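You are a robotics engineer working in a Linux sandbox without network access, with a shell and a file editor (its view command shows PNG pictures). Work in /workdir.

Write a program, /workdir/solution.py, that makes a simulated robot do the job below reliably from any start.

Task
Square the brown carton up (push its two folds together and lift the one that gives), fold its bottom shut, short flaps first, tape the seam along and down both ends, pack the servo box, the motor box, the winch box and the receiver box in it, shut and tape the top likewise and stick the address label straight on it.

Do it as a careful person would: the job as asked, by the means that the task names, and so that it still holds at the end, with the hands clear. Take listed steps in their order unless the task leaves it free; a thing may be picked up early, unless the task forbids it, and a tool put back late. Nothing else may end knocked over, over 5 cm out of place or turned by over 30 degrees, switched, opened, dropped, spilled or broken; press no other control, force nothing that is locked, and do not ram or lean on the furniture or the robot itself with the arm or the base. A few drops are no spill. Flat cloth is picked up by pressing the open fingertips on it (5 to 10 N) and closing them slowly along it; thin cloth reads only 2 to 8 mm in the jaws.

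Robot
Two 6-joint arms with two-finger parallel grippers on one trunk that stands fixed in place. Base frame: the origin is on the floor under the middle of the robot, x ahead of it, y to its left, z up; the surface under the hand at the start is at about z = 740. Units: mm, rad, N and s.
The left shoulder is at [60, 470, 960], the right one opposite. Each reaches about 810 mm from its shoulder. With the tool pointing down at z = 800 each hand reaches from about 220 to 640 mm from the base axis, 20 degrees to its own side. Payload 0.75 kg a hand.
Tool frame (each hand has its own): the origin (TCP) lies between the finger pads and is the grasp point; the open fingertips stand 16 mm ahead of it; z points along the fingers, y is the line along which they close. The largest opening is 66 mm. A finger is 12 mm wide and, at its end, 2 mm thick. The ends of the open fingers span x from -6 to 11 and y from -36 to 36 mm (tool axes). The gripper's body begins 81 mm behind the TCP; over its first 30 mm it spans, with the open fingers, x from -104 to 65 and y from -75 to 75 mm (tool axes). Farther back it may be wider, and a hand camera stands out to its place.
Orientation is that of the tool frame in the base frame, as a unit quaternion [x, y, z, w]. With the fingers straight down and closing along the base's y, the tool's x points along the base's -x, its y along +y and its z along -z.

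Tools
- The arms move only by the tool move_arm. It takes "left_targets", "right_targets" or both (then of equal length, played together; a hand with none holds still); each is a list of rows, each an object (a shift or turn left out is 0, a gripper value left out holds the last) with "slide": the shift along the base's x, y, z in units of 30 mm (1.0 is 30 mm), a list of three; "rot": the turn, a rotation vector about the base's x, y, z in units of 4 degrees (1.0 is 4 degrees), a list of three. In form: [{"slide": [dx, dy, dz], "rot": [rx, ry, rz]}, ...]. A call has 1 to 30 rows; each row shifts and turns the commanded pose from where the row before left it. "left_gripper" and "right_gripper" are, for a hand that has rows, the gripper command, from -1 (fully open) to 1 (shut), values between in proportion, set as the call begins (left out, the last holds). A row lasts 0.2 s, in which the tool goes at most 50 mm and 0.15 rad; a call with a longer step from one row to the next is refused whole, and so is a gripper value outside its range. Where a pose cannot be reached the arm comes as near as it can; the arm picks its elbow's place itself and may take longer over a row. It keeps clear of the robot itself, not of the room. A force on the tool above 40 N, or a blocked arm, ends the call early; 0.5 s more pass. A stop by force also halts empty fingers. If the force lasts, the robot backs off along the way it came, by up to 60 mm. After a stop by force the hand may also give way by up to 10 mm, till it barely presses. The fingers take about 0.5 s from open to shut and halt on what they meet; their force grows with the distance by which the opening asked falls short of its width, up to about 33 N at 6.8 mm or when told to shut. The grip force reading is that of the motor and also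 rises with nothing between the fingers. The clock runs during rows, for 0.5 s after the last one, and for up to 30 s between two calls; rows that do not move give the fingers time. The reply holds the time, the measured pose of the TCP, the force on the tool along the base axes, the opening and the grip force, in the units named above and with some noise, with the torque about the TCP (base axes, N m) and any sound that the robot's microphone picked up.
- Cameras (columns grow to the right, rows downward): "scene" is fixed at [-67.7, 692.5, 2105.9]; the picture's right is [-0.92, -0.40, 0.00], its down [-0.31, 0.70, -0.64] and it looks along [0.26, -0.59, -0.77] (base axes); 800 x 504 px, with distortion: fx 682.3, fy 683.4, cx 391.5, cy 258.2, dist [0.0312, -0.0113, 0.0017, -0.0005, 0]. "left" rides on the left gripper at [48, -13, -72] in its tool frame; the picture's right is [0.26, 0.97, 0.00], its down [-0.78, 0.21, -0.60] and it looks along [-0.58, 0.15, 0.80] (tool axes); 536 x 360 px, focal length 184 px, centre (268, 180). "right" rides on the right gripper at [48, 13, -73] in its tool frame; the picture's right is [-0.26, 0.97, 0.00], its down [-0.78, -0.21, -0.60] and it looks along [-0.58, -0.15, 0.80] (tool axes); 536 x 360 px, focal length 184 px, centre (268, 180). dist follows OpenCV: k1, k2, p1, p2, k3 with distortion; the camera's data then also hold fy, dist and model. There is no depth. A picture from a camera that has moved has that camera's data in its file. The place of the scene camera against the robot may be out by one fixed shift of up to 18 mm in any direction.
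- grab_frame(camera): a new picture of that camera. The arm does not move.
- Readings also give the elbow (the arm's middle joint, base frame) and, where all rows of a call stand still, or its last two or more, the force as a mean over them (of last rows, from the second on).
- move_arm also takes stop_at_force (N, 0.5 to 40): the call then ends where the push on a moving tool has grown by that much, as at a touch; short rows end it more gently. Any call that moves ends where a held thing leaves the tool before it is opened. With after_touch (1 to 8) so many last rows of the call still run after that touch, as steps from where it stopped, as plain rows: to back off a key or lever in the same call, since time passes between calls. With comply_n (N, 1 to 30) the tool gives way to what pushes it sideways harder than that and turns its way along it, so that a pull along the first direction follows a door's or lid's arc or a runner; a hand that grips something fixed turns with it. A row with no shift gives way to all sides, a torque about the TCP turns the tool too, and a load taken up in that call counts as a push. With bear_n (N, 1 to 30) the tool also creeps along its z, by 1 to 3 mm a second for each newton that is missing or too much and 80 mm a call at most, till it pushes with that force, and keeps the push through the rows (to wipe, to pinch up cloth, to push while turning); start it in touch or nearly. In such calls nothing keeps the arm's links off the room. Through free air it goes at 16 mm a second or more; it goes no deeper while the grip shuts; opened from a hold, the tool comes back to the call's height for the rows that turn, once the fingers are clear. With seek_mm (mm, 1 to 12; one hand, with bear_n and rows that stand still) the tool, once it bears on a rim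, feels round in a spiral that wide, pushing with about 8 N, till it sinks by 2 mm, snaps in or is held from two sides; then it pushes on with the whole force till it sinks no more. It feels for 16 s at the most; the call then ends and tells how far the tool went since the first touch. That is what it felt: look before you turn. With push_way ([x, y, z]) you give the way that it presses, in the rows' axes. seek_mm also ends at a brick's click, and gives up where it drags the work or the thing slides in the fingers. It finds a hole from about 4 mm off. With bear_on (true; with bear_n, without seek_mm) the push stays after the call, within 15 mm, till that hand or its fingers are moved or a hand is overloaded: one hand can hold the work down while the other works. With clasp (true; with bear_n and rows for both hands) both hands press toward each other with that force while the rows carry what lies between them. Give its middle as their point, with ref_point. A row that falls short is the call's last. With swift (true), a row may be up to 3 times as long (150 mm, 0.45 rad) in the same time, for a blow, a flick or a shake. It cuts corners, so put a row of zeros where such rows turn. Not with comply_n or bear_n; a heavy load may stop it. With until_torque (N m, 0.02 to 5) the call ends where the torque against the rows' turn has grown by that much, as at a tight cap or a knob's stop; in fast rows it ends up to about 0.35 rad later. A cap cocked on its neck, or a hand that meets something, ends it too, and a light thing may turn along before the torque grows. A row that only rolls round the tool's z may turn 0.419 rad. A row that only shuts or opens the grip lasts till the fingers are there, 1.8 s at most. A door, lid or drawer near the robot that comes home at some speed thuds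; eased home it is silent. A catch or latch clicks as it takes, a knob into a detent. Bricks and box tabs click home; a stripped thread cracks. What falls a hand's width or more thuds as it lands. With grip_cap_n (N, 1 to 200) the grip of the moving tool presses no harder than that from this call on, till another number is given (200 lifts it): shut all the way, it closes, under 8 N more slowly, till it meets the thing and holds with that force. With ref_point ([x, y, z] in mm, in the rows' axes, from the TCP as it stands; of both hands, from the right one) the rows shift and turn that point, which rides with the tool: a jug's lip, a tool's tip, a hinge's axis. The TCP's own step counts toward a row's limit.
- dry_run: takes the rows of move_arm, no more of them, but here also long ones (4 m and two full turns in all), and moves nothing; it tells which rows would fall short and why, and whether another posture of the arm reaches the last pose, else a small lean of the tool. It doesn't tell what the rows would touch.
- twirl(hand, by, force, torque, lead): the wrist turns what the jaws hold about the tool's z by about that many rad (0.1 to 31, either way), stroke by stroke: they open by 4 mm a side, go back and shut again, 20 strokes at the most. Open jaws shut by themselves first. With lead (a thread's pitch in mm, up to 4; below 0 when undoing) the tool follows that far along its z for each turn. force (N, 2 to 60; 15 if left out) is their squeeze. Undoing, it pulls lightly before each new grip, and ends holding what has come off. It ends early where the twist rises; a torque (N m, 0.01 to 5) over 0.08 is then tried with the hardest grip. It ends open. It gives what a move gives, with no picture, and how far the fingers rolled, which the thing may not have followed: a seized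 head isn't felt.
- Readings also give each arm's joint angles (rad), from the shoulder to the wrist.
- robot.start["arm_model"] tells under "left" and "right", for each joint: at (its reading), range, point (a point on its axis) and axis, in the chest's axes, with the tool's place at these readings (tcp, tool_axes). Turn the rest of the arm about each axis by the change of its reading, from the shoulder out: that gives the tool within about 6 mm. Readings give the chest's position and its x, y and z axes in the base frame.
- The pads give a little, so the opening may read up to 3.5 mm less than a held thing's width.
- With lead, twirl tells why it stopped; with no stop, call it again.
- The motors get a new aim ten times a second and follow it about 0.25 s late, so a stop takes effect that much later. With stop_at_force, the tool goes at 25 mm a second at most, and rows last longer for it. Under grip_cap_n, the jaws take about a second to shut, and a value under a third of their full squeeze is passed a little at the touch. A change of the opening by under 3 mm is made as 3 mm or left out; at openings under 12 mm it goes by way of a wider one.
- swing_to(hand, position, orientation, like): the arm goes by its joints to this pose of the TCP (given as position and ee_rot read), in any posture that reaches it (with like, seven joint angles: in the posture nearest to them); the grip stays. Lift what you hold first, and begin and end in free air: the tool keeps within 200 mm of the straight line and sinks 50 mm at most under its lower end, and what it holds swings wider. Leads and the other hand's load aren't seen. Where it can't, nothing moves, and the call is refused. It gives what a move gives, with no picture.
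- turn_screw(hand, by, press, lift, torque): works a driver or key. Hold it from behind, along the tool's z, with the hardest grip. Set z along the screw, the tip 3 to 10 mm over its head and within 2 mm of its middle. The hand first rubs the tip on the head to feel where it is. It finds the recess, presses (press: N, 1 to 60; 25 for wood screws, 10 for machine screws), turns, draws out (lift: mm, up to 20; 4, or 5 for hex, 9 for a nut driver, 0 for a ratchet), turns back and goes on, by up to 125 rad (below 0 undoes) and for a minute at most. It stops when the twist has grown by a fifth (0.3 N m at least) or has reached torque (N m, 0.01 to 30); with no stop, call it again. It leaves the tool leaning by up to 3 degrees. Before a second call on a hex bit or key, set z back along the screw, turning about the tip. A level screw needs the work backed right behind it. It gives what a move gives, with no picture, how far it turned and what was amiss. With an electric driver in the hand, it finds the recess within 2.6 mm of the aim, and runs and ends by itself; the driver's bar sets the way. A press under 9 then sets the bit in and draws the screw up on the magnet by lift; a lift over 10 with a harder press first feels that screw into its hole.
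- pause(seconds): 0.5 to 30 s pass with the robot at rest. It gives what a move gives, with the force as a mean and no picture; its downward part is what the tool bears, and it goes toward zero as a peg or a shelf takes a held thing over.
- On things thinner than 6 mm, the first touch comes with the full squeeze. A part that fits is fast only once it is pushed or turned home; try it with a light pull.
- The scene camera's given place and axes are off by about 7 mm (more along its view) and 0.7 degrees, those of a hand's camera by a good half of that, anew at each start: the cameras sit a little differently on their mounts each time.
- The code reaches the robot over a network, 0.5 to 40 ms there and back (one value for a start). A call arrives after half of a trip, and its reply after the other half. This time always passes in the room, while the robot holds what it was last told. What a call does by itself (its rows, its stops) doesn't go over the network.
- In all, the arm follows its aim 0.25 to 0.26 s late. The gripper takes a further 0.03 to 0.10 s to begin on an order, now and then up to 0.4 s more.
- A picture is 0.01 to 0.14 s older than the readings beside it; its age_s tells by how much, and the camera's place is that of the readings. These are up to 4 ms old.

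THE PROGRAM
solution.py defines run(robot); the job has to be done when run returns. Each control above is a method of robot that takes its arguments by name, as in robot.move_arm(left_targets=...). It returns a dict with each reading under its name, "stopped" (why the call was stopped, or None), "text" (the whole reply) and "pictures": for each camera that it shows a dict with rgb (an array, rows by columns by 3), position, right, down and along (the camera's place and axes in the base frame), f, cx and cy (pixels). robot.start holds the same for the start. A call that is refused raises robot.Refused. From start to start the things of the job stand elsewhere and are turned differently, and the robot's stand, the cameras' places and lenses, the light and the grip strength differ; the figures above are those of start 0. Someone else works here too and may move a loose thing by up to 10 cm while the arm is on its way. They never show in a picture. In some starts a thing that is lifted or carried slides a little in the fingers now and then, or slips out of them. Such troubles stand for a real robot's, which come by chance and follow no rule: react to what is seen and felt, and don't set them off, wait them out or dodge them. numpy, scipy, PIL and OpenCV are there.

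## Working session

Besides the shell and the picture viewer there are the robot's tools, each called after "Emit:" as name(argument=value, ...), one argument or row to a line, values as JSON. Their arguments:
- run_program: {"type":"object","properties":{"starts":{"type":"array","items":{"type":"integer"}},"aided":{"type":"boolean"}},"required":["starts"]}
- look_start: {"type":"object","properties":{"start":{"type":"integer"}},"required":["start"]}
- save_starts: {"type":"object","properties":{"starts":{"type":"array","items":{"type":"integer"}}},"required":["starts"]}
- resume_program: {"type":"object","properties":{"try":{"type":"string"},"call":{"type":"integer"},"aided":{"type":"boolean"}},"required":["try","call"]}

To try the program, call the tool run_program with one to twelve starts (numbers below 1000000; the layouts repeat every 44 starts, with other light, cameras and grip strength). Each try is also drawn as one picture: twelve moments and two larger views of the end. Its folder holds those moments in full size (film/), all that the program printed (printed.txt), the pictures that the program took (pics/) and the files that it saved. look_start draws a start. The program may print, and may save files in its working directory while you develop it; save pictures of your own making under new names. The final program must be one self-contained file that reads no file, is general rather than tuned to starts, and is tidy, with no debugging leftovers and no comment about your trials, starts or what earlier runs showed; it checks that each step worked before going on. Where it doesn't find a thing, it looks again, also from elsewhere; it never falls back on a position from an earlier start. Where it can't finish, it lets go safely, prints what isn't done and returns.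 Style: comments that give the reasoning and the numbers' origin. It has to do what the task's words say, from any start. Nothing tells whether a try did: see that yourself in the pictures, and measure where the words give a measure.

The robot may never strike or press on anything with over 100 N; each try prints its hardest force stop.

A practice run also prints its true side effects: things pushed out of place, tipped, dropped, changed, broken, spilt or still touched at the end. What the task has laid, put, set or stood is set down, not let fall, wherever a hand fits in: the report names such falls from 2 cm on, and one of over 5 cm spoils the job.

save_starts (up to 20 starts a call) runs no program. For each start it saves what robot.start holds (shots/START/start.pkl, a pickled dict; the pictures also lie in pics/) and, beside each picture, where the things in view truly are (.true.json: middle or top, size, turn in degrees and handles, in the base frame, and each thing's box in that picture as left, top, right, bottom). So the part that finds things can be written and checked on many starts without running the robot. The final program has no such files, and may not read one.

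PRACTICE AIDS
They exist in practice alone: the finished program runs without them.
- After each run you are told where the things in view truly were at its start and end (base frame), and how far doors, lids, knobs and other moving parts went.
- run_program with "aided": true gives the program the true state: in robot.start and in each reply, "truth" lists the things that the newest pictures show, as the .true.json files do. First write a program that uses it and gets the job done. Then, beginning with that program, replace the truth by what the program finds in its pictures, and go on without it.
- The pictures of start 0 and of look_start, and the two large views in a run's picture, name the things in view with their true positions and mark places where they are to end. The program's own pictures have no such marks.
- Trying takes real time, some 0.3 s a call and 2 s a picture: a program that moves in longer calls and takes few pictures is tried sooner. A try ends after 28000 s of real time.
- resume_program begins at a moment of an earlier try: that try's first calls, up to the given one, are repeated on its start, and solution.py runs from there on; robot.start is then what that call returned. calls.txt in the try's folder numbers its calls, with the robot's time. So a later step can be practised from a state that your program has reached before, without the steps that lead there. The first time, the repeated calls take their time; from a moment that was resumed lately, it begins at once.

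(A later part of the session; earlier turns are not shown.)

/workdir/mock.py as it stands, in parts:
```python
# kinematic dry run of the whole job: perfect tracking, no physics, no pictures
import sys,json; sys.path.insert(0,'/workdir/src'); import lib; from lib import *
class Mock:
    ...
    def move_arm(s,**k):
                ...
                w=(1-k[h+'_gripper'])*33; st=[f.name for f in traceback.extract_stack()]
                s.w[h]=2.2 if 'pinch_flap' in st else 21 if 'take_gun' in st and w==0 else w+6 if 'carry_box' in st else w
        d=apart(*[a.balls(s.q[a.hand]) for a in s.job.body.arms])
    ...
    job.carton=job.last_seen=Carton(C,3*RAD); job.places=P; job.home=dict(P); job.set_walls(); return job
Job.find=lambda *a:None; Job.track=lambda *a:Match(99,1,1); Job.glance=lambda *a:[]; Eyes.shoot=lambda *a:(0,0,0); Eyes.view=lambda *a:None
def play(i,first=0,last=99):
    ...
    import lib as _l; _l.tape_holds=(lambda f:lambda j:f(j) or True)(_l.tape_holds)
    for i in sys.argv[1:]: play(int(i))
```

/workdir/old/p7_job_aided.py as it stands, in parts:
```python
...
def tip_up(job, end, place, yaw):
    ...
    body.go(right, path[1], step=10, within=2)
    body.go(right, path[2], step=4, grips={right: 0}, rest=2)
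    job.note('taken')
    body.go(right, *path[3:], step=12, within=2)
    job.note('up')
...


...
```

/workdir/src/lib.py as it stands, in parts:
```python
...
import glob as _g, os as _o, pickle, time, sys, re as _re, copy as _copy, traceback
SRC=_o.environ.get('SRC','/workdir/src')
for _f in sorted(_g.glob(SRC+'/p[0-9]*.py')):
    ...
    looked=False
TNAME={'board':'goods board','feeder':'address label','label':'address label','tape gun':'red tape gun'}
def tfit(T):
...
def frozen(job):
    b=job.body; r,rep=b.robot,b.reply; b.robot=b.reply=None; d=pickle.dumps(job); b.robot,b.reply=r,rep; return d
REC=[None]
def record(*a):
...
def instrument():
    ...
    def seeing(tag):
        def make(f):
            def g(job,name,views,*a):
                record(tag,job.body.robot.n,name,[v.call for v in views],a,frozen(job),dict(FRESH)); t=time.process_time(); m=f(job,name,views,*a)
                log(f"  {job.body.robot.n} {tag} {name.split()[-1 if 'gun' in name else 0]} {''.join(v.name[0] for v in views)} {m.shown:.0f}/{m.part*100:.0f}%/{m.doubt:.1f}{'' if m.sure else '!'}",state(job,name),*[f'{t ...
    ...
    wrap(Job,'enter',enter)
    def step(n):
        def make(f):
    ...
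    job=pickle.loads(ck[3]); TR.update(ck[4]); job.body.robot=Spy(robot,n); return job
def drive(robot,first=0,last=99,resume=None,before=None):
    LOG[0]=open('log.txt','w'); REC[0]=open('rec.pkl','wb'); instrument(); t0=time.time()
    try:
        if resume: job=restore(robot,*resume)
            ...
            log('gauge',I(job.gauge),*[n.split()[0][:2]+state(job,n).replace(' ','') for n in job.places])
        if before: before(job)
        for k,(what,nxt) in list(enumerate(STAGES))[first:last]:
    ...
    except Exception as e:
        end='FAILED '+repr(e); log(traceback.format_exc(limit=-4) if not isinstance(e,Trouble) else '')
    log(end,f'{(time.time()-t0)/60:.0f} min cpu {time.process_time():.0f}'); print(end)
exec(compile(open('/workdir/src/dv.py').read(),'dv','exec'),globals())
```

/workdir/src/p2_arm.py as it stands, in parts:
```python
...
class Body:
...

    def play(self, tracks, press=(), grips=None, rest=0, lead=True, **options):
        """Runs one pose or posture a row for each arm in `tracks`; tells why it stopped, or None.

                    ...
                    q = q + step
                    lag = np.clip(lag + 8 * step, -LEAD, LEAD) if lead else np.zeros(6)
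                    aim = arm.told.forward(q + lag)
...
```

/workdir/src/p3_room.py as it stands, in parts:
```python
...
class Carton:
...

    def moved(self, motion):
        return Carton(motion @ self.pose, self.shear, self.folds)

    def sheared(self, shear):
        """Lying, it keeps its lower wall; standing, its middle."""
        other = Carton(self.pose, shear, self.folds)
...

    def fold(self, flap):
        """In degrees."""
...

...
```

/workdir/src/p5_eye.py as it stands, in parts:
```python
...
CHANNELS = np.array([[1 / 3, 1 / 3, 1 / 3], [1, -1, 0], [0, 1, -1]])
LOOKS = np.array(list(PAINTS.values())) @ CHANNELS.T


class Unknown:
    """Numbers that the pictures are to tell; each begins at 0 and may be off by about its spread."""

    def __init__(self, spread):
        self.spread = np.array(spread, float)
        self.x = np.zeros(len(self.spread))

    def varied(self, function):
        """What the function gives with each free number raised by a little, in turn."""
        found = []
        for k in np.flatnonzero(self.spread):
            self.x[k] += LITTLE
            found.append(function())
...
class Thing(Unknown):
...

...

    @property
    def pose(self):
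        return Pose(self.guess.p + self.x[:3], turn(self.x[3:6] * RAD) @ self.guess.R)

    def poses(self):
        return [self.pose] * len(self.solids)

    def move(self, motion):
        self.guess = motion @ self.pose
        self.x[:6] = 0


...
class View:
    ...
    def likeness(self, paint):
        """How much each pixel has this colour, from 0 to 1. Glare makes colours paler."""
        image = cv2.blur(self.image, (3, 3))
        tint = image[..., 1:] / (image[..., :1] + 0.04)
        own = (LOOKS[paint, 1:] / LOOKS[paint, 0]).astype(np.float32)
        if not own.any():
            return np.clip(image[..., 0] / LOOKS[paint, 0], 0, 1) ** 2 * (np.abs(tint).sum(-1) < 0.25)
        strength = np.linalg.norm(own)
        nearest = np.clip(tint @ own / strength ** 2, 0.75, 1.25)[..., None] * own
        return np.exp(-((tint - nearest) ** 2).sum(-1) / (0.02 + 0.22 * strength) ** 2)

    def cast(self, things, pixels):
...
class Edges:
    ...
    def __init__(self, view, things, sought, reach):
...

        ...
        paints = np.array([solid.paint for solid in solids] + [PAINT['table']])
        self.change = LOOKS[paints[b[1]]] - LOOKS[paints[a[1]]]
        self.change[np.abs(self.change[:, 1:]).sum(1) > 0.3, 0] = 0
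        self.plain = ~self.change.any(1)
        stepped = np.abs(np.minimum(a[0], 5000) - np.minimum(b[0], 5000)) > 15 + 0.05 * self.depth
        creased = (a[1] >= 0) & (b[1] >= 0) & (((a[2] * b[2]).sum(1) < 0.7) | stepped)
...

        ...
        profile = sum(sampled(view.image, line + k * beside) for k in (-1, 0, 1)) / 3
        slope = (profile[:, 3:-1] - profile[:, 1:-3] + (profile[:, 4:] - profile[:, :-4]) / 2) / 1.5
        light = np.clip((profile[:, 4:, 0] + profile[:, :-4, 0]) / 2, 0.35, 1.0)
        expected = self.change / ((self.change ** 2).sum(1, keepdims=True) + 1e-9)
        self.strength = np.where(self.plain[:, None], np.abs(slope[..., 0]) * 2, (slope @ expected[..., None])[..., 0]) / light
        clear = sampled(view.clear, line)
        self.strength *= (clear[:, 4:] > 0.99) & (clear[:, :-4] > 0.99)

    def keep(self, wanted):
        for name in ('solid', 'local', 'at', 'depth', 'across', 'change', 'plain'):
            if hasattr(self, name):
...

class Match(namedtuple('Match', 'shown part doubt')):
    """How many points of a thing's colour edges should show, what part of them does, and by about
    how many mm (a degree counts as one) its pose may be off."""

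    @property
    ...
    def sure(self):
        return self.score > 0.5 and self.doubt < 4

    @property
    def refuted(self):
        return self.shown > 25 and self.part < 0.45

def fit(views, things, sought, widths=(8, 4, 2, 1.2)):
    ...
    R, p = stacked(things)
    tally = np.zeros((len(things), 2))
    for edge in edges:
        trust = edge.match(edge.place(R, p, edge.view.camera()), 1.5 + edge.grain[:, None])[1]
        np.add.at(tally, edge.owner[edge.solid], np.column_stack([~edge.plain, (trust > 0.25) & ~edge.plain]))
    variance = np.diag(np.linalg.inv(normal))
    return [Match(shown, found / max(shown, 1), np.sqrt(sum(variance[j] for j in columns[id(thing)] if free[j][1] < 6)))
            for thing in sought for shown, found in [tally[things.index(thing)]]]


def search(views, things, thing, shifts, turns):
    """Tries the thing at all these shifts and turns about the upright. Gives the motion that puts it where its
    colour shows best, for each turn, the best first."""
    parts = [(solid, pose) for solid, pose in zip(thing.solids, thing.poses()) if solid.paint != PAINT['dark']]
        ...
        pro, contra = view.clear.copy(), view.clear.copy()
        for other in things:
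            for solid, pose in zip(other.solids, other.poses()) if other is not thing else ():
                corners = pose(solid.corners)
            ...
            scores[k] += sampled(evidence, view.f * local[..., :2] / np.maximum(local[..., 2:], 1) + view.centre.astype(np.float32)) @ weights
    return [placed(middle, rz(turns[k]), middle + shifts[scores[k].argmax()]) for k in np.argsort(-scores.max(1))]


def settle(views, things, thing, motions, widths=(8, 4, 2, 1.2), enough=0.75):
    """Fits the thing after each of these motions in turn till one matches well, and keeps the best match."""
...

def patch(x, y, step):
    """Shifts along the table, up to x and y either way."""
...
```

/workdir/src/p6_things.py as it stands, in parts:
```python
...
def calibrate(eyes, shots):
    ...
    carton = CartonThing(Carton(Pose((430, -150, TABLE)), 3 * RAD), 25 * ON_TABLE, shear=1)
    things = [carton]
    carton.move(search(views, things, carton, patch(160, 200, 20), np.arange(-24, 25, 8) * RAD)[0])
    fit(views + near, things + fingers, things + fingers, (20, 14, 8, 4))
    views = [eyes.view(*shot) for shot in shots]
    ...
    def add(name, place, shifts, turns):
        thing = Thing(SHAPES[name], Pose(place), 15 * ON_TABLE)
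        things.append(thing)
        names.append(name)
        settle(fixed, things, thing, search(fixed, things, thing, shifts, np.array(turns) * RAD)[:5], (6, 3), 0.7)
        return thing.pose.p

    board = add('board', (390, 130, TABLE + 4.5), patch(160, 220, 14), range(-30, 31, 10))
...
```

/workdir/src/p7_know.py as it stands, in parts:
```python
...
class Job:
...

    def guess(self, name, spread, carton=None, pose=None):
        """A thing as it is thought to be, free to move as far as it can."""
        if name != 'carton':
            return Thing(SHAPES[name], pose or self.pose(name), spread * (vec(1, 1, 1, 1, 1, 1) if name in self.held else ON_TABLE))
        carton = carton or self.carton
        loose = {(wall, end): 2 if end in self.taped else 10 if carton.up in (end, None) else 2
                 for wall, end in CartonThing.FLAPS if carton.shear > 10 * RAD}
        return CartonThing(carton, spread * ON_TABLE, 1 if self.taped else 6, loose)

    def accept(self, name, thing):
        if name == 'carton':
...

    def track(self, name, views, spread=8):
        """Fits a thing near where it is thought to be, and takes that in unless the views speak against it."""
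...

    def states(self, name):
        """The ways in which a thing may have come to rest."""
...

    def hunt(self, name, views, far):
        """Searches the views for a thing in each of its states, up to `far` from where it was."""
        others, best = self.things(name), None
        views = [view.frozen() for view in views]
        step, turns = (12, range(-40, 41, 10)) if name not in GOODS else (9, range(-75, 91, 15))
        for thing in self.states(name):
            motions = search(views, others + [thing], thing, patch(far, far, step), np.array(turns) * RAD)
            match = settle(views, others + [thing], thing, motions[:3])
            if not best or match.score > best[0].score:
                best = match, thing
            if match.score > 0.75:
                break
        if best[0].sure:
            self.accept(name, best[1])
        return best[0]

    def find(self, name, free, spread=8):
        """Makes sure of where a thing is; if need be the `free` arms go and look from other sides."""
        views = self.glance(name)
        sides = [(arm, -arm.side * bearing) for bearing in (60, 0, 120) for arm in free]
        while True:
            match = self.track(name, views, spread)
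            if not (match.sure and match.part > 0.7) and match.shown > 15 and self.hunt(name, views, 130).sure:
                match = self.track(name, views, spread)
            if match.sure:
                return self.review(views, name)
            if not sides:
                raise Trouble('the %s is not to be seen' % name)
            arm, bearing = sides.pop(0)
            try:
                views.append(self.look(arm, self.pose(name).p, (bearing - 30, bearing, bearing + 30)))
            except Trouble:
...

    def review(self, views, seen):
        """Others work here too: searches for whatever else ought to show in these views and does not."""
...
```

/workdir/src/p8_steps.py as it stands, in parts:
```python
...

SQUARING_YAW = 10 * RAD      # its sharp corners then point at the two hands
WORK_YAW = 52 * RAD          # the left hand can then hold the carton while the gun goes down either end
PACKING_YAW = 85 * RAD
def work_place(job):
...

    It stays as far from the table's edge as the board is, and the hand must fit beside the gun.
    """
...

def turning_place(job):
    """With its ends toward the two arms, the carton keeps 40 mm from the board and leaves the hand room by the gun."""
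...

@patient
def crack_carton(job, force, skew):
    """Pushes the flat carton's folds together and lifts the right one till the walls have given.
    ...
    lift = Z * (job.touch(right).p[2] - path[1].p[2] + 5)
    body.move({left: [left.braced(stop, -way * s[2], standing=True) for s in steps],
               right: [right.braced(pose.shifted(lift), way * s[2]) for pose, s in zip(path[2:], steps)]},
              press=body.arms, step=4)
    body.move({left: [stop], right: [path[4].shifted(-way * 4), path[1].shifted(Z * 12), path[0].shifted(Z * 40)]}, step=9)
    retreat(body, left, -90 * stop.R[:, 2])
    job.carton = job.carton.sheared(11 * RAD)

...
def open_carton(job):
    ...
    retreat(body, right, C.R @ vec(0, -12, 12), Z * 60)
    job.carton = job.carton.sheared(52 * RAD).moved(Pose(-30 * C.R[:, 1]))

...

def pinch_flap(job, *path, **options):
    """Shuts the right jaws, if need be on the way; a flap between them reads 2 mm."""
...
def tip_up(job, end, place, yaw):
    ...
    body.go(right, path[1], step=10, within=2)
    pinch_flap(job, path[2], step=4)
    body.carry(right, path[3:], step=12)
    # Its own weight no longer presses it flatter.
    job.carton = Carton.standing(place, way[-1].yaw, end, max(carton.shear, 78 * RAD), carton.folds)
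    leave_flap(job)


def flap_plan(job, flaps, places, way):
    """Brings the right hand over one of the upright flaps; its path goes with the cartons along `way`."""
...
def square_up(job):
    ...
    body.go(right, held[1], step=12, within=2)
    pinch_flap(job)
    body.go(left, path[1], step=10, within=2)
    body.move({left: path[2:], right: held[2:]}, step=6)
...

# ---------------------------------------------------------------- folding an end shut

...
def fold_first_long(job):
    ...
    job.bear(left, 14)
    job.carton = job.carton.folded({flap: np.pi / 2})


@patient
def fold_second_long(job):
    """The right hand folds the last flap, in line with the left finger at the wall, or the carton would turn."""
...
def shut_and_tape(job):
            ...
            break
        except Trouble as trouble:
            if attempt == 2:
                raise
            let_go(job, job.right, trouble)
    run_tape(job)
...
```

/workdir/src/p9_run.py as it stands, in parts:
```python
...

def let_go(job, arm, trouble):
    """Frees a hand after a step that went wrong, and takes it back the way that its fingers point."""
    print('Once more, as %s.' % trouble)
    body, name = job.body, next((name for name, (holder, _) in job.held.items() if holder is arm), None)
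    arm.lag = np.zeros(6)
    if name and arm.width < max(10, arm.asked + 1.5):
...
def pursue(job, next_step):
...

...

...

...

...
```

View /workdir/v/a.png

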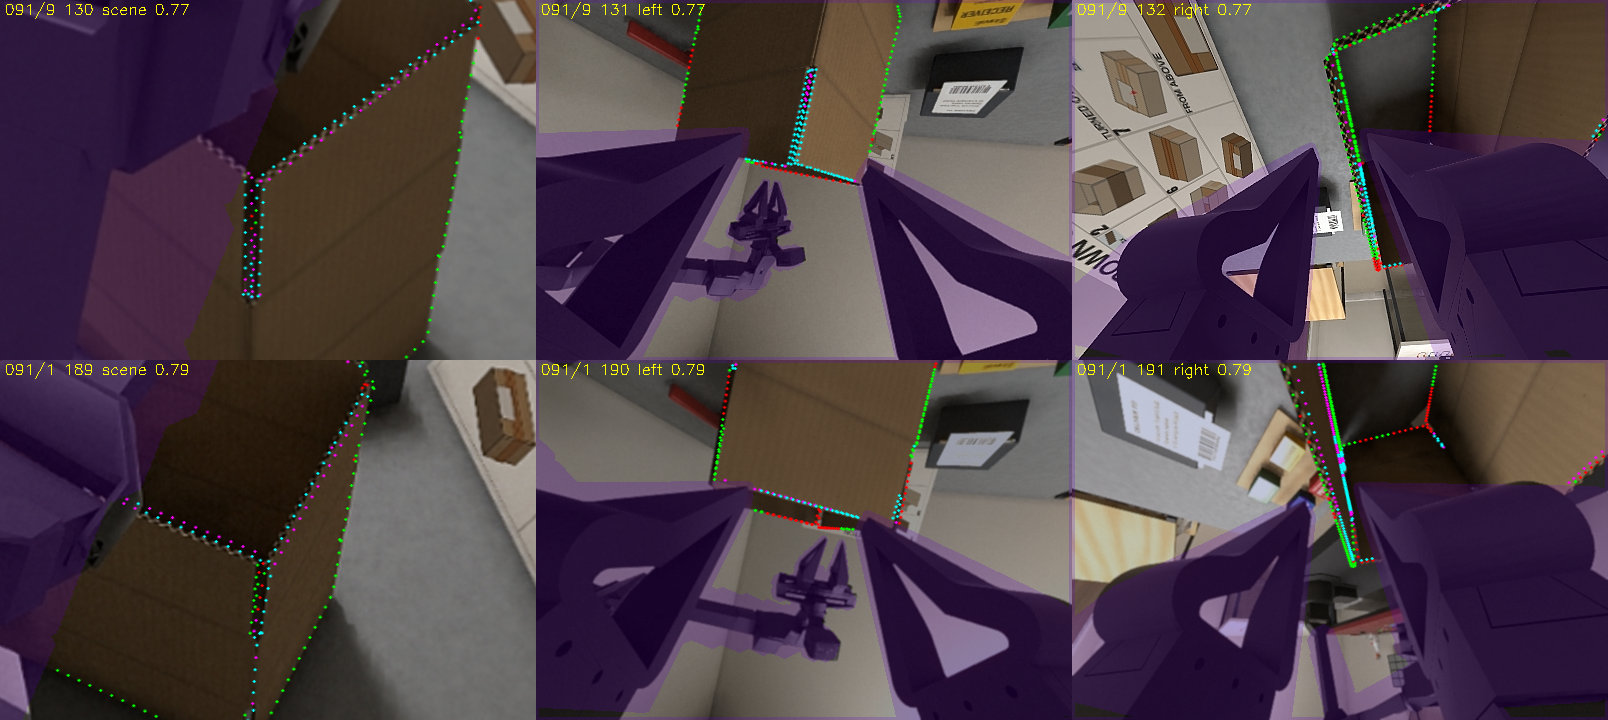

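```bash
cd /workdir; cp -r src old/src_091; python - <<'E'
p='src/p5_eye.py'; s=open(p).read()
s=s.replace('''LOOKS = np.array(list(PAINTS.values())) @ CHANNELS.T
''','''LOOKS = np.array(list(PAINTS.values())) @ CHANNELS.T


def tint(looks):
    """The colour differences for a brightness of 1; in the dark, where they are mostly grain, they are damped."""
    return looks[..., 1:] / (looks[..., :1] + 0.05)


def slope(profile):
    return (profile[:, 3:-1] - profile[:, 1:-3] + (profile[:, 4:] - profile[:, :-4]) / 2) / 1.5


def part_of(change, expected):
    return (change @ expected[..., None])[..., 0] / ((expected ** 2).sum(1, keepdims=True) + 0.01)
''')
s=s.replace('''        image = cv2.blur(self.image, (3, 3))
        tint = image[..., 1:] / (image[..., :1] + 0.04)
        own = (LOOKS[paint, 1:] / LOOKS[paint, 0]).astype(np.float32)
        if not own.any():
            return np.clip(image[..., 0] / LOOKS[paint, 0], 0, 1) ** 2 * (np.abs(tint).sum(-1) < 0.25)
        strength = np.linalg.norm(own)
        nearest = np.clip(tint @ own / strength ** 2, 0.75, 1.25)[..., None] * own
        return np.exp(-((tint - nearest) ** 2).sum(-1) / (0.02 + 0.22 * strength) ** 2)
''','''        image = cv2.blur(self.image, (3, 3))
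        seen, own = tint(image), (LOOKS[paint, 1:] / LOOKS[paint, 0]).astype(np.float32)
        if not own.any():
            return np.clip(image[..., 0] / LOOKS[paint, 0], 0, 1) ** 2 * (np.abs(seen).sum(-1) < 0.25)
        strength = np.linalg.norm(own)
        nearest = np.clip(seen @ own / strength ** 2, 0.75, 1.25)[..., None] * own
        return np.exp(-((seen - nearest) ** 2).sum(-1) / (0.02 + 0.22 * strength) ** 2)
''')
s=s.replace('''        self.change = LOOKS[paints[b[1]]] - LOOKS[paints[a[1]]]
        self.change[np.abs(self.change[:, 1:]).sum(1) > 0.3, 0] = 0
        self.plain = ~self.change.any(1)
''','''        self.sides = np.stack([LOOKS[paints[a[1]]], LOOKS[paints[b[1]]]], axis=1)
        self.plain = paints[a[1]] == paints[b[1]]
''')
old=s[s.index("        slope = (profile[:, 3:-1]"):s.index("        clear = sampled(view.clear, line)")]
s=s.replace(old,'''        light = np.clip((profile[:, 4:, 0] + profile[:, :-4, 0]) / 2, 0.35, 1.0)
        change = np.diff(self.sides, axis=1)[:, 0]
        change[np.abs(change[:, 1:]).sum(1) > 0.3, 0] = 0
        # The plain change places an edge best; that of the tint also shows where one side lies in shadow.
        coloured = np.maximum(part_of(slope(profile), change) / light,
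                              0.8 * part_of(slope(tint(profile)), np.diff(tint(self.sides), axis=1)[:, 0]))
        self.strength = np.where(self.plain[:, None], np.abs(slope(profile)[..., 0]) * 2 / light, coloured)
''')
s=s.replace("'across', 'change', 'plain'","'across', 'sides', 'plain'")
s=s.replace('''class Match(namedtuple('Match', 'shown part doubt')):
    """How many points of a thing's colour edges should show, what part of them does, and by about
    how many mm (a degree counts as one) its pose may be off."""
''','''class Match(namedtuple('Match', 'shown part doubt support')):
    """How many points of a thing's colour edges should show, what part of them does, by about how many mm
    (a degree counts as one) its pose may be off, and by how many points all its edges speak for it."""
''')
s=s.replace('''    tally = np.zeros((len(things), 2))
    for edge in edges:
        trust = edge.match(edge.place(R, p, edge.view.camera()), 1.5 + edge.grain[:, None])[1]
        np.add.at(tally, edge.owner[edge.solid], np.column_stack([~edge.plain, (trust > 0.25) & ~edge.plain]))
    variance = np.diag(np.linalg.inv(normal))
    return [Match(shown, found / max(shown, 1), np.sqrt(sum(variance[j] for j in columns[id(thing)] if free[j][1] < 6)))
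            for thing in sought for shown, found in [tally[things.index(thing)]]]
''','''    tally = np.zeros((len(things), 3))
    for edge in edges:
        found = edge.match(edge.place(R, p, edge.view.camera()), 1.5 + edge.grain[:, None])[1] > 0.25
        # An edge of shade alone often fails to show, so its absence counts less.
        support = np.where(found, 1, np.where(edge.plain, -0.5, -1.5))
        np.add.at(tally, edge.owner[edge.solid], np.column_stack([~edge.plain, found & ~edge.plain, support]))
    variance = np.diag(np.linalg.inv(normal))
    return [Match(shown, found / max(shown, 1), np.sqrt(sum(variance[j] for j in columns[id(thing)] if free[j][1] < 6)), support)
            for thing in sought for shown, found, support in [tally[things.index(thing)]]]
''')
open(p,'w').write(s)
E
cat > t2.py <<'E'
# replay all carton track records: plain track from the prediction, and from the truth
import sys; sys.path.insert(0,'src'); from lib import *
for run in sys.argv[1:]:
    R=Rec(run); done=set(); out=[]
    for r in R.seen:
        if r[0]!='track' or r[2]!='carton' or r[1] in done or len(r[3])>3: continue
        done.add(r[1]); job,name,views=R.at(r[1]); t=tfit(FRESH)
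        th=job.guess(name,8); m=settle(views,job.things(name)+[th],th,[Pose()]); c=th.carton
        if not t: continue
        bad=np.linalg.norm((c.middle-t.middle-job.gauge)[:2])>6 or abs(c.shear-t.shear)>4*RAD or any(abs(v-c.folds.get(k,0))>22*RAD for k,v in t.folds.items() if k[1]==c.up and f'brown carton {k[0]} {k[1]} flap' in FRESH)
        out.append((bad,round(m.part*100),r[1]))
    print(run,'good',sorted(p for b,p,n in out if not b)); print('   bad',sorted((p,n) for b,p,n in out if b and p>40))
E
SRC=old/src_091 python t2.py 091/1 091/0 091/9 & python t2.py 091/1 091/0 091/9 > /tmp/b; wait; cat /tmp/b
```

```text
091/1 good [40, 62, 66, 72, 78, 79, 79, 81, 81, 82, 82, 82, 84, 84, 84, 85, 86, 86, 86, 87, 88, 88, 88, 88, 88, 90, 90, 91, 91, 91, 92, 92, 92, 93, 95, 95, 96, 96, 96, 96, 97, 99]
   bad [(45, 93), (51, 929), (70, 191), (72, 894), (73, 172), (81, 252), (83, 257), (85, 906), (93, 117)]
091/0 good [70, 73, 79, 84, 86, 88, 89, 89, 90, 90, 91, 93, 94, 94, 95, 96, 96, 99, 99]
   bad [(48, 241), (50, 310), (58, 317), (67, 96), (75, 278), (85, 201), (86, 264), (89, 255), (91, 153), (91, 248)]
091/9 good [68, 70, 74, 76, 76, 77, 77, 77, 77, 78, 79, 81, 81, 82, 83, 84, 84, 84, 85, 85, 86, 86, 87, 88, 88, 90, 95, 97, 98, 99, 100]
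   bad [(47, 430), (66, 421), (70, 152), (71, 435)]
091/1 good [74, 77, 83, 85, 86, 86, 88, 88, 88, 88, 89, 91, 91, 91, 91, 91, 91, 92, 92, 92, 92, 93, 93, 93, 94, 94, 94, 94, 95, 95, 95, 95, 95, 95, 95, 96, 96, 96, 97, 97, 98, 99]
   bad [(41, 238), (41, 241), (44, 93), (55, 226), (55, 929), (74, 894), (84, 172), (84, 252), (84, 257), (88, 906), (95, 117)]
091/0 good [80, 87, 88, 90, 90, 91, 92, 93, 94, 94, 94, 95, 95, 95, 95, 96, 96, 97, 99, 99]
   bad [(50, 241), (50, 310), (66, 96), (81, 317), (82, 278), (91, 153), (92, 255), (92, 264), (95, 248)]
091/9 good [83, 87, 89, 90, 90, 90, 91, 91, 91, 91, 91, 92, 92, 92, 93, 93, 93, 93, 93, 93, 93, 94, 95, 95, 95, 95, 96, 97, 98, 100, 100]
   bad [(49, 430), (73, 152), (82, 421), (87, 435)]
```

```bash
cd /workdir; python - <<'E'
p='src/p5_eye.py'; s=open(p).read()
old=s[s.index("def settle("):s.index("def patch(")]
s=s.replace(old,'''def likeliest(views, others, candidates, widths=(8, 4, 2, 1.2), enough=0.9):
    """Fits the candidates in turn till one matches well; gives the best match, and its thing."""
    fits = []
    for thing in candidates:
        fits.append((fit(views, others + [thing], [thing], widths)[0], thing))
        if fits[-1][0].score > enough:
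            break
    return max(fits, key=lambda found: found[0].support)


''')
s=s.replace('''    def move(self, motion):
        self.guess = motion @ self.pose
        self.x[:6] = 0
''','''    def moved(self, motion):
        thing = copy(self)
        thing.guess, thing.x = motion @ self.pose, np.r_[[0.0] * 6, self.x[6:]]
        return thing
''')
s=s.replace('''def search(views, things, thing, shifts, turns):
    """Tries the thing at all these shifts and turns about the upright. Gives the motion that puts it where its
    colour shows best, for each turn, the best first."""''','''def search(views, others, thing, shifts, turns):
    """Tries the thing at all these shifts and turns about the upright. Gives it where its colour shows best,
    for each turn, the best first."""''')
s=s.replace('''        for other in things:
            for solid, pose in zip(other.solids, other.poses()) if other is not thing else ():''','''        for other in others:
            for solid, pose in zip(other.solids, other.poses()):''')
s=s.replace("return [placed(middle, rz(turns[k]), middle + shifts[scores[k].argmax()]) for k in np.argsort(-scores.max(1))]",
"return [thing.moved(placed(middle, rz(turns[k]), middle + shifts[scores[k].argmax()])) for k in np.argsort(-scores.max(1))]")
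s=s.replace('''        return self.score > 0.5 and self.doubt < 4
''','''        return self.part > 0.75 and self.shown > 20 and self.doubt < 4
''').replace("self.shown > 25 and self.part < 0.45","self.shown > 25 and self.part < 0.6")
open(p,'w').write(s)

p='src/p6_things.py'; s=open(p).read()
s=s.replace('''    things = [carton]
    carton.move(search(views, things, carton, patch(160, 200, 20), np.arange(-24, 25, 8) * RAD)[0])
''','''    things = search(views, [], carton, patch(160, 200, 20), np.arange(-24, 25, 8) * RAD)[:1]
''')
s=s.replace('''        thing = Thing(SHAPES[name], Pose(place), 15 * ON_TABLE)
        things.append(thing)
        names.append(name)
        settle(fixed, things, thing, search(fixed, things, thing, shifts, np.array(turns) * RAD)[:5], (6, 3), 0.7)
        return thing.pose.p
''','''        candidates = search(fixed, things, Thing(SHAPES[name], Pose(place), 15 * ON_TABLE), shifts, np.array(turns) * RAD)
        things.append(likeliest(fixed, things, candidates[:5], (6, 3), 0.75)[1])
        names.append(name)
        return things[-1].pose.p
''')
open(p,'w').write(s)

p='src/p7_know.py'; s=open(p).read()
old=s[s.index("    def guess("):s.index("    def accept(")]
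s=s.replace(old,'''    def guess(self, name, spread, carton=None, pose=None):
        """A thing as it is thought to be, free to move as far as it can."""
        if name != 'carton':
            return Thing(SHAPES[name], pose or self.pose(name), spread * (vec(1, 1, 1, 1, 1, 1) if name in self.held else ON_TABLE))
        carton = carton or self.carton
        loose = {flap: 1.5 for flap in CartonThing.FLAPS if carton.shear > 20 * RAD and flap[1] not in self.taped}
        return CartonThing(carton, spread * ON_TABLE, 1 if self.taped else 6, {**loose, **dict.fromkeys(carton.loose_flaps, 7)})

''')
old=s[s.index("    def track("):s.index("    def states(")]
s=s.replace(old,'''    def track(self, name, views, spread=8, thorough=False):
        """Fits a thing near where it is thought to be, and takes that in unless the views speak against it."""
        others = self.things(name)
        match, thing = likeliest(views, others, [self.guess(name, spread)])

        def consider(cartons):
            nonlocal match, thing
            rival = likeliest(views, others, [self.guess(name, spread, c) for c in cartons], (5, 2, 1.2), 1)
            if rival[0].support > match.support + 8:
                match, thing = rival

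        # Edges draw the fit only from near by, so the carton's other shapes are tried one by one.
        if name == 'carton' and match.part < 0.88 and not self.taped:
            consider([thing.carton.sheared(shear) for shear in thing.carton.shear + vec(-20, -10, -5, 5, 10) * RAD if shear > 0])
        for flap in thing.carton.upper_flaps[::-1] if name == 'carton' and thorough and self.carton.up else ():
            if flap in thing.carton.loose_flaps:
                consider([thing.carton.folded({flap: a * RAD}) for a in (-10, 25, 55, 90) if abs(a - thing.carton.fold(flap)) > 18])
        if match.part > 0.6:
            self.accept(name, thing)
        return match

''')
old=s[s.index("    def hunt("):s.index("    def review(")]
s=s.replace(old,'''    def hunt(self, name, views, far):
        """Searches the views for a thing in each of its states, up to `far` from where it was."""
        others, views = self.things(name), [view.frozen() for view in views]
        step, turns = (12, range(-40, 41, 10)) if name not in GOODS else (9, range(-75, 91, 15))
        candidates = (thing for state in self.states(name)
                      for thing in search(views, others, state, patch(far, far, step), np.array(turns) * RAD)[:3])
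        match, thing = likeliest(views, others, candidates, enough=0.85 if name == 'carton' else 0.7)
        if match.part > 0.6 and match.shown > 20:
            self.accept(name, thing)
        return match

    def find(self, name, free, spread=8):
        """Makes sure of where a thing is; if need be the `free` arms go and look from other sides."""
        views = self.glance(name)
        sides = [(arm, -arm.side * bearing) for bearing in (60, 0, 120) for arm in free]
        while True:
            match = self.track(name, views, spread, True)
            if match.part < 0.75 and match.shown > 15 and self.hunt(name, views, 130).support > match.support:
                match = self.track(name, views, spread, True)
            if match.sure or not sides:
                break
            arm, bearing = sides.pop(0)
            try:
                views.append(self.look(arm, self.pose(name).p, (bearing - 30, bearing, bearing + 30)))
            except Trouble:
                pass
        if match.score < 0.5:
            raise Trouble('the %s is not to be seen' % name)
        self.review(views, name)

''')
open(p,'w').write(s)

p='src/p3_room.py'; s=open(p).read()
s=s.replace('''    def fold(self, flap):''','''    @property
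    def loose_flaps(self):
        """The upper flaps that no other one lies on."""
        flaps = self.upper_flaps if self.up else []
        return flaps[2:] if any(self.fold(flap) > 40 for flap in flaps[2:]) else flaps

    def fold(self, flap):''')
open(p,'w').write(s)
E
sed -i 's/thing=job.guess(name,8); things=job.things(name)+\[thing\]; m=settle(views,things,thing,\[Pose()\])/m=job.track(name,views,8,True); thing=job.guess(name,8); things=job.things(name)+[thing]/' vw.py
cat > t2.py <<'E'
# replay all first carton track records of each look
import sys; sys.path.insert(0,'src'); from lib import *
for run in sys.argv[1:]:
    R=Rec(run); done=set(); out=[]; t0=time.time()
    for r in R.seen:
        if r[0]!='track' or r[2]!='carton' or r[1] in done or len(r[3])>3: continue
        done.add(r[1]); job,name,views=R.at(r[1]); t=tfit(FRESH)
        m=job.track(name,views,8,True)
        if m.part<.75 and job.hunt(name,views,130).support>m.support: m=job.track(name,views,8,True)
        c=job.carton
        if not t: continue
        bad=np.linalg.norm((c.middle-t.middle-job.gauge)[:2])>6 or abs(c.shear-t.shear)>4*RAD or any(abs(v-c.folds.get(k,0))>22*RAD for k,v in t.folds.items() if k[1]==c.up and f'brown carton {k[0]} {k[1]} flap' in FRESH)
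        out.append((bad,round(m.part*100),r[1]))
        if bad and m.part>.5: print('  ',r[1],round(m.part*100),state(job,name))
    print(run,'good',sorted(p for b,p,n in out if not b)[:12],'of',len(out),round(time.time()-t0),'s')
E
python t2.py 091/1 & python t2.py 091/0 091/9 > /tmp/b; wait; cat /tmp/b; python vw.py 091/1:300 091/1:313
```

```text
   117 93 b[328,-179,876] y10 W73  | err[-30,5,-6] y3 W-0  TILT[-0.9 -0.1  0.3]
   226 63 b[310,-144,876] y48 W92 fb-7 lb82 bb31 rb27 | err[1,6,-11] y-1 W-0 lb=90 bb=90 rb=90 TILT[-1.  -0.1  0. ]
   238 57 b[312,-143,876] y54 W87 fb-10 lb75 bb99 rb117 | err[2,6,-13] y5 W-5 fb=-0 lb=90 bb=90 rb=90 TILT[-1.  -0.1  0. ]
   241 62 b[320,-152,876] y49 W93 fb9 lb-11 bb36 rb31 | err[10,-2,-13] y-1 W1 fb=-0 lb=90 bb=90 rb=90 TILT[-1.  -0.1  0. ]
   252 85 b[329,-133,876] y53 W91 lb75 bb52 rb117 | err[1,0,-1] y-0 W0 lb=88 rb=87
   257 92 b[329,-133,876] y53 W91 lb87 bb52 rb114 | err[1,0,-1] y-0 W0 rb=87
   266 89 b[330,-138,876] y53 W90 lb88 bb96 rb113 | err[3,1,-1] y-0 W0 rb=90
091/1 good [68, 78, 81, 82, 85, 86, 86, 87, 87, 88, 89, 89] of 53 74 s
   96 62 l[334,-323,764] y-3 W15 lb-6 | err[3,-13,10] y-4 W7 
   134 87 l[340,-300,824] y2 W76 lt-8 lb-4 rt6 | err[-1,-6,-2] y3 W-0 lt=1
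   153 94 b[344,-296,876] y10 W70 lt-4 | err[-18,-5,-7] y2 W1  TILT[-1.  -0.   0.2]
   219 85 b[323,-256,876] y46 W88 fb24 lb98 rb100 | err[-2,1,-1] y0 W-0 fb=0
   241 72 b[326,-259,876] y52 W87 fb92 lb99 bb-12 rb100 | err[1,2,-1] y2 W-1 fb=0 lb=64 rb=62
   310 74 b[339,-279,876] y52 W87 fb92 lb95 bt-7 bb-17 rt-8 rb101 | err[0,1,-1] y1 W-1 fb=-1 lb=64 rb=63
091/0 good [84, 87, 87, 89, 89, 90, 91, 93, 94, 95, 95, 95] of 30 56 s
   152 94 b[416,-179,876] y51 W73  | err[9,4,0] y7 W1  TILT[-1.   0.  -0.1]
   237 81 b[369,-173,876] y75 W48 fb-4 bb-27 rb90 | err[-1,1,-1] y1 W-0 rb=38
091/9 good [84, 88, 89, 89, 89, 89, 90, 90, 90, 91, 91, 91] of 43 111 s
```

View /workdir/v/a.png

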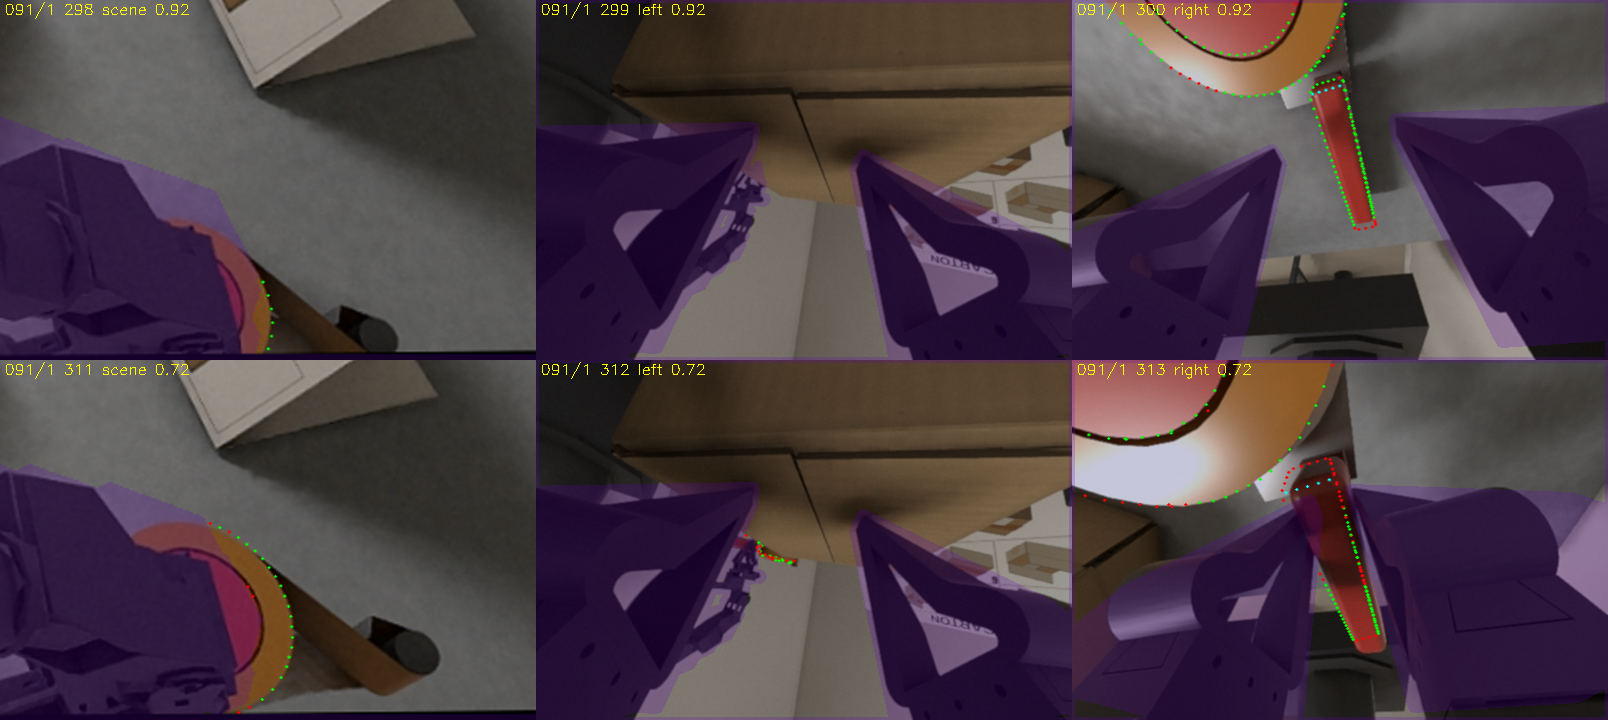

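```bash
cd /workdir
python - <<'E'
p='src/p8_steps.py'; s=open(p).read()
s=s.replace('''SQUARING_YAW = 10 * RAD      # its sharp corners then point at the two hands
''','''TURNING_YAW = 10 * RAD       # its ends then point at the two hands
''')
old=s[s.index("    It stays as far from the table's edge"):s.index("def turning_place")]
s=s.replace(old,'''    Its near corner is then as far from the robot as the board's edge, less 25 mm, and so still on
    the table. The hand must fit beside the gun.
    """
    room, (x, y, _) = Blocks(job.room(without=GOODS)), job.home['board'].p + X * 28
    for y in np.arange(min(y - 200, max(-140, job.home['tape gun'].p[1] + 270)), -400, -5):
        K = Carton.standing((x, y), WORK_YAW, 'bottom').rim
        outline = [(*K([u * 124, v * 87, 0])[:2], z, 0) for u in (-1, 0, 1) for v in (-1, 0, 1) for z in (TABLE + 5, TABLE + 70)]
        if room.clearance(np.array(outline)) > 22:
            return vec(x, y)
    raise Trouble('there is no free place for the carton')


''')
s=s.replace('''    body.move({left: [left.braced(stop, -way * s[2], standing=True) for s in steps],
               right: [right.braced(pose.shifted(lift), way * s[2]) for pose, s in zip(path[2:], steps)]},
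              press=body.arms, step=4)
''','''    # The left arm is not led: stretched out, it would read its own friction as a force of 25 N.
    body.move({left: [left.braced(stop, -way * s[2], standing=True) for s in steps],
               right: [right.braced(pose.shifted(lift), way * s[2]) for pose, s in zip(path[2:], steps)]},
              press=body.arms, unled=[left], step=4)
''')
s=s.replace("job.carton = job.carton.sheared(11 * RAD)","job.carton = job.carton.sheared(8 * RAD)")
s=s.replace("job.carton = job.carton.sheared(52 * RAD).moved(Pose(-30 * C.R[:, 1]))","job.carton = job.carton.sheared(77 * RAD).moved(Pose(-52 * C.R[:, 1]))")
s=s.replace('''    body.carry(right, path[3:], step=12)
    # Its own weight no longer presses it flatter.
    job.carton = Carton.standing(place, way[-1].yaw, end, max(carton.shear, 78 * RAD), carton.folds)
    leave_flap(job)
''','''    job.carton = Carton.standing(place, way[-1].yaw, end, job.carton.shear, carton.folds)
    body.carry(right, path[3:], step=12)
    leave_flaps(job, right)
''')
old=s[s.index("def pinch_flap("):s.index("@patient\ndef tip_up")]
s=s.replace(old,'''def pinch_flaps(job, *arms):
    """A flap between the shut jaws reads 2 mm."""
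    job.body.hands({arm: 0 for arm in arms})
    if min(arm.width for arm in arms) < 1:
        raise Trouble('a flap is not in the jaws')


def leave_flaps(job, *arms):
    job.body.hands({arm: 30 for arm in arms})
    job.body.move({arm: [arm.pose @ Pose((0, 0, -65))] for arm in arms}, step=20)


''')
s=s.replace("    pinch_flap(job, path[2], step=4)\n","    body.go(right, path[2], step=4, grips={right: 0}, rest=2)\n    pinch_flaps(job, right)\n")
old=s[s.index("def flap_plan("):s.index("# ---------------------------------------------------------------- folding an end shut")]
s=s.replace(old,'''def sliding(carton, place, yaw, shear):
    """The standing carton on its way to a place, yaw and shear."""
    middle, shift = carton.middle, np.r_[place - carton.middle[:2], 0]
    return [carton.sheared(carton.shear + t * (shear - carton.shear))
            .moved(placed(middle, rz(t * carton.swing_to(yaw)), middle + t * shift)) for t in (0, 0.33, 0.67, 1)]


def flap_plan(job, arm, spots, way):
    """A hand's way on to one of these spots (flap, along it) on the upright flaps, and on with the cartons of `way`."""
    paths = []
    for (flap, along), skew, face in product(spots, (0, -20, 20, -40, 40), (Z, -Z)):
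        grip = Pose((60, along, 0), frame(rz(skew * RAD) @ -X, y=face))
        poses = [carton.plate(flap) @ grip for carton in way]
        paths.append([poses[0] @ Pose((0, 0, -50))] + poses)
    job.body.hands({arm: 44})
    return job.reach(arm, paths)


@patient
def square_up(job, place, yaw):
    """Each hand pinches a long flap next to a blunt corner; they draw the carton square, and to its place.

    Only the table's friction keeps it square, so it must not slide again till the short flaps are in.
    """
    body, way = job.body, sliding(job.carton, place, yaw, 91 * RAD)
    paths = job.confirm('carton', *[flap_plan(job, arm, [(flap, 92)], way)
                                    for arm, flap in zip(body.arms, job.carton.upper_flaps[2:])])
    for arm, path in zip(body.arms, paths):
        body.go(arm, path[1], step=12, within=2.5)
    pinch_flaps(job, *body.arms)
    job.carton = way[-1]
    body.move({arm: path[2:] for arm, path in zip(body.arms, paths)}, step=6)
    body.move({arm: [path[-1].shifted(-Z)] for arm, path in zip(body.arms, paths)})
    leave_flaps(job, *body.arms)


@patient
def shift_carton(job, place, yaw):
    """Slides the open, standing carton to a place, by a flap."""
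    carton, right = job.carton, job.right
    way = sliding(carton, place, yaw, carton.shear)
    upright = [(flap, 0) for flap in carton.upper_flaps if carton.fold(flap) < 35]
    path, = job.confirm('carton', flap_plan(job, right, upright, way))
    job.body.go(right, path[1], step=12, within=2)
    pinch_flaps(job, right)
    job.carton = way[-1]
    job.body.carry(right, path[2:], step=12)
    leave_flaps(job, right)


''')
s=s.replace("    pinch_flap(job)\n    retreat(body, left, Z * 40","    pinch_flaps(job, right)\n    retreat(body, left, Z * 40")
s=s.replace('''    job.carton = job.carton.folded({flap: np.pi / 2})


@patient
def fold_second_long''','''    job.carton = job.carton.folded(dict.fromkeys(job.carton.upper_flaps[:3], np.pi / 2))


@patient
def fold_second_long''')
open(p,'w').write(s)

p='src/p2_arm.py'; s=open(p).read()
s=s.replace("def play(self, tracks, press=(), grips=None, rest=0, lead=True, **options):","def play(self, tracks, press=(), unled=(), grips=None, rest=0, **options):")
s=s.replace("lag = np.clip(lag + 8 * step, -LEAD, LEAD) if lead else np.zeros(6)","lag = np.clip(lag + 8 * step, -LEAD, LEAD) * (arm not in unled)")
open(p,'w').write(s)

p='src/p7_know.py'; s=open(p).read()
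s=s.replace("match.support + 8","match.support + 15")
open(p,'w').write(s)

p='src/p9_run.py'; s=open(p).read()
old=s[s.index("def squaring("):s.index("def turning_over(")]
s=s.replace(old,'''def opening(job, tried):
    carton = seen_carton(job)
    if carton.shear < 6 * RAD:
        return (crack_carton, *((21, 0), (24, 0), (24, -3), (27, 3))[tried[crack_carton] % 4])
    if not carton.up:
        return (open_carton,) if carton.shear < 40 * RAD else (tip_up, 'bottom', work_place(job), WORK_YAW)


def shutting(job, tried):
    carton, place = seen_carton(job), work_place(job)
    if carton.up in job.taped:
        return None if tape_holds(job) else (shut_and_tape,)
    slack = 1 + (tried[shift_carton] + tried[square_up]) / 3
    if max(map(carton.fold, carton.upper_flaps[2:])) < 35:
        if not carton.near(place, WORK_YAW, *np.multiply((14, 4) if job.taped else (60, 25), slack)):
            return shift_carton, place, WORK_YAW
        if not job.taped and (abs(carton.shear / RAD - 91) > 3.5 or not carton.near(place, WORK_YAW, 14 * slack, 4 * slack)):
            return square_up, place, WORK_YAW
    return (shut_and_tape,)


''')
s=s.replace("SQUARING_YAW","TURNING_YAW").replace("('square the carton up', squaring), ('shut and tape its bottom', shutting)","('open the carton', opening), ('square it up, shut and tape its bottom', shutting)")
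s=s.replace('''    print('Once more, as %s.' % trouble)
''','').replace("def let_go(job, arm, trouble):","def let_go(job, arm):").replace("""            for arm in (job.right, job.left):
                let_go(job, arm, trouble)""","""            print('Once more, as %s.' % trouble)
            for arm in (job.right, job.left):
                let_go(job, arm)""")
open(p,'w').write(s)
s=open('src/p8_steps.py').read()
s=s.replace('''        except Trouble as trouble:
            if attempt == 2:
                raise
            let_go(job, job.right, trouble)''','''        except Trouble:
            if attempt == 2:
                raise
            let_go(job, job.right)''')
open('src/p8_steps.py','w').write(s)

p='src/lib.py'; s=open(p).read()
s=s.replace("def g(job,name,views,*a):\n                record(tag","def g(job,name,views,*a):\n                record(tag")
s=s.replace("""    def step(n):""","""    def take(f):
        def g(b,reply):
            pre=[(a.q.copy(),a.lag.copy()) for a in b.arms] if hasattr(b.left,'q') else None; f(b,reply); r=b.robot
            if pre and hasattr(r,'args'):
                record('call',r.n,r.args,{k:v for k,v in reply.items() if k not in('pictures','truth')},{a.hand:(*p,a.q.copy(),a.goal,a.pose,a.follow(a.goal,a.joints)-a.offset) for a,p in zip(b.arms,pre)},[(x.name,x.lineno) for x in traceback.extract_stack() if 'p8_' in x.filename])
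                if PEEK and any(x.name in PEEK for x in traceback.extract_stack()):
                    n=r.n; FRESH.clear()
                    for c in PEEK_CAMS: b.job.eyes.view(*b.job.eyes.shoot(c))
                    t=tfit(FRESH)
                    if t: log(f'     peek {n}',cs(t),'TILT'+str(t.pose.R[2].round(2)) if max(np.abs(t.pose.R[2]))<.999 else '')
        return g
    wrap(Body,'take',take)
    def step(n):""")
s=s.replace("            s.n+=1\n","            s.n+=1; s.args=a\n")
s=s.replace("REC=[None]","REC=[None]; PEEK=set(); PEEK_CAMS=['scene']")
s=s.replace("        if before: before(job)","        job.body.job=job\n        if before: before(job)")
s=s.replace("b.robot=b.reply=None; d=pickle.dumps(job)","b.robot=b.reply=None; d=pickle.dumps(job)")
s=s.replace("end='FAILED '+repr(e);","end='FAILED '+repr(e)[:80];")
s=s.replace("def drive(robot,first=0,last=99,resume=None,before=None):\n","def drive(robot,first=0,last=99,resume=None,before=None):\n    globals()['print']=lambda *a,**k:_print(*a,**{'file':LOG[0],**k})\n").replace("cpu {time.process_time():.0f}'); print(end)","cpu {time.process_time():.0f}'); _print(end)").replace("TR={};","_print=print\nTR={};")
open(p,'w').write(s)
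s=open('mock.py').read().replace("Match(99,1,1)","Match(99,1,1,99)").replace("'pinch_flap' in st","'pinch_flaps' in st or 'tip_up' in st and w==0")
s=s.replace("    for i in sys.argv[1:]: play(int(i))","    lo,hi=map(int,os.environ.get('ST','0,99').split(','))\n    for i in sys.argv[1:]: play(int(i),lo,hi)").replace("import sys,json;","import sys,json,os;")
open('mock.py','w').write(s)
E
python - <<'E'
import sys; sys.path.insert(0,'/workdir/src'); from lib import *
c=Carton.standing((350,-160),52*RAD,'bottom',73*RAD)
for f in c.upper_flaps: print(f,I(c.plate(f)([60,92,0])),I(c.plate(f)([60,-92,0])))
import json
for i in range(20):
    T={t['name']:t for k in ('scene','left','right') for t in json.load(open(f'/workdir/shots/{i}/pics/000_{k}.true.json'))['things']}
    print(i,I(np.subtract(T['address label']['centre'][:2],(124,230))),end='; ')
E
```

```text
('left', 'bottom') [180,-139,982] [331,-33,982]
('right', 'bottom') [520,-181,982] [369,-287,982]
('back', 'bottom') [347,-55,986] [492,-168,986]
('front', 'bottom') [353,-265,986] [208,-152,986]
0 [405,-234]; 1 [395,-148]; 2 [452,-135]; 3 [396,-32]; 4 [399,-86]; 5 [395,-198]; 6 [495,-48]; 7 [506,-144]; 8 [495,-148]; 9 [445,-148]; 10 [404,-185]; 11 [506,-65]; 12 [445,-148]; 13 [495,-98]; 14 [448,-45]; 15 [450,-128]; 16 [395,-48]; 17 [495,-198]; 18 [495,-148]; 19 [495,-198]; 
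```

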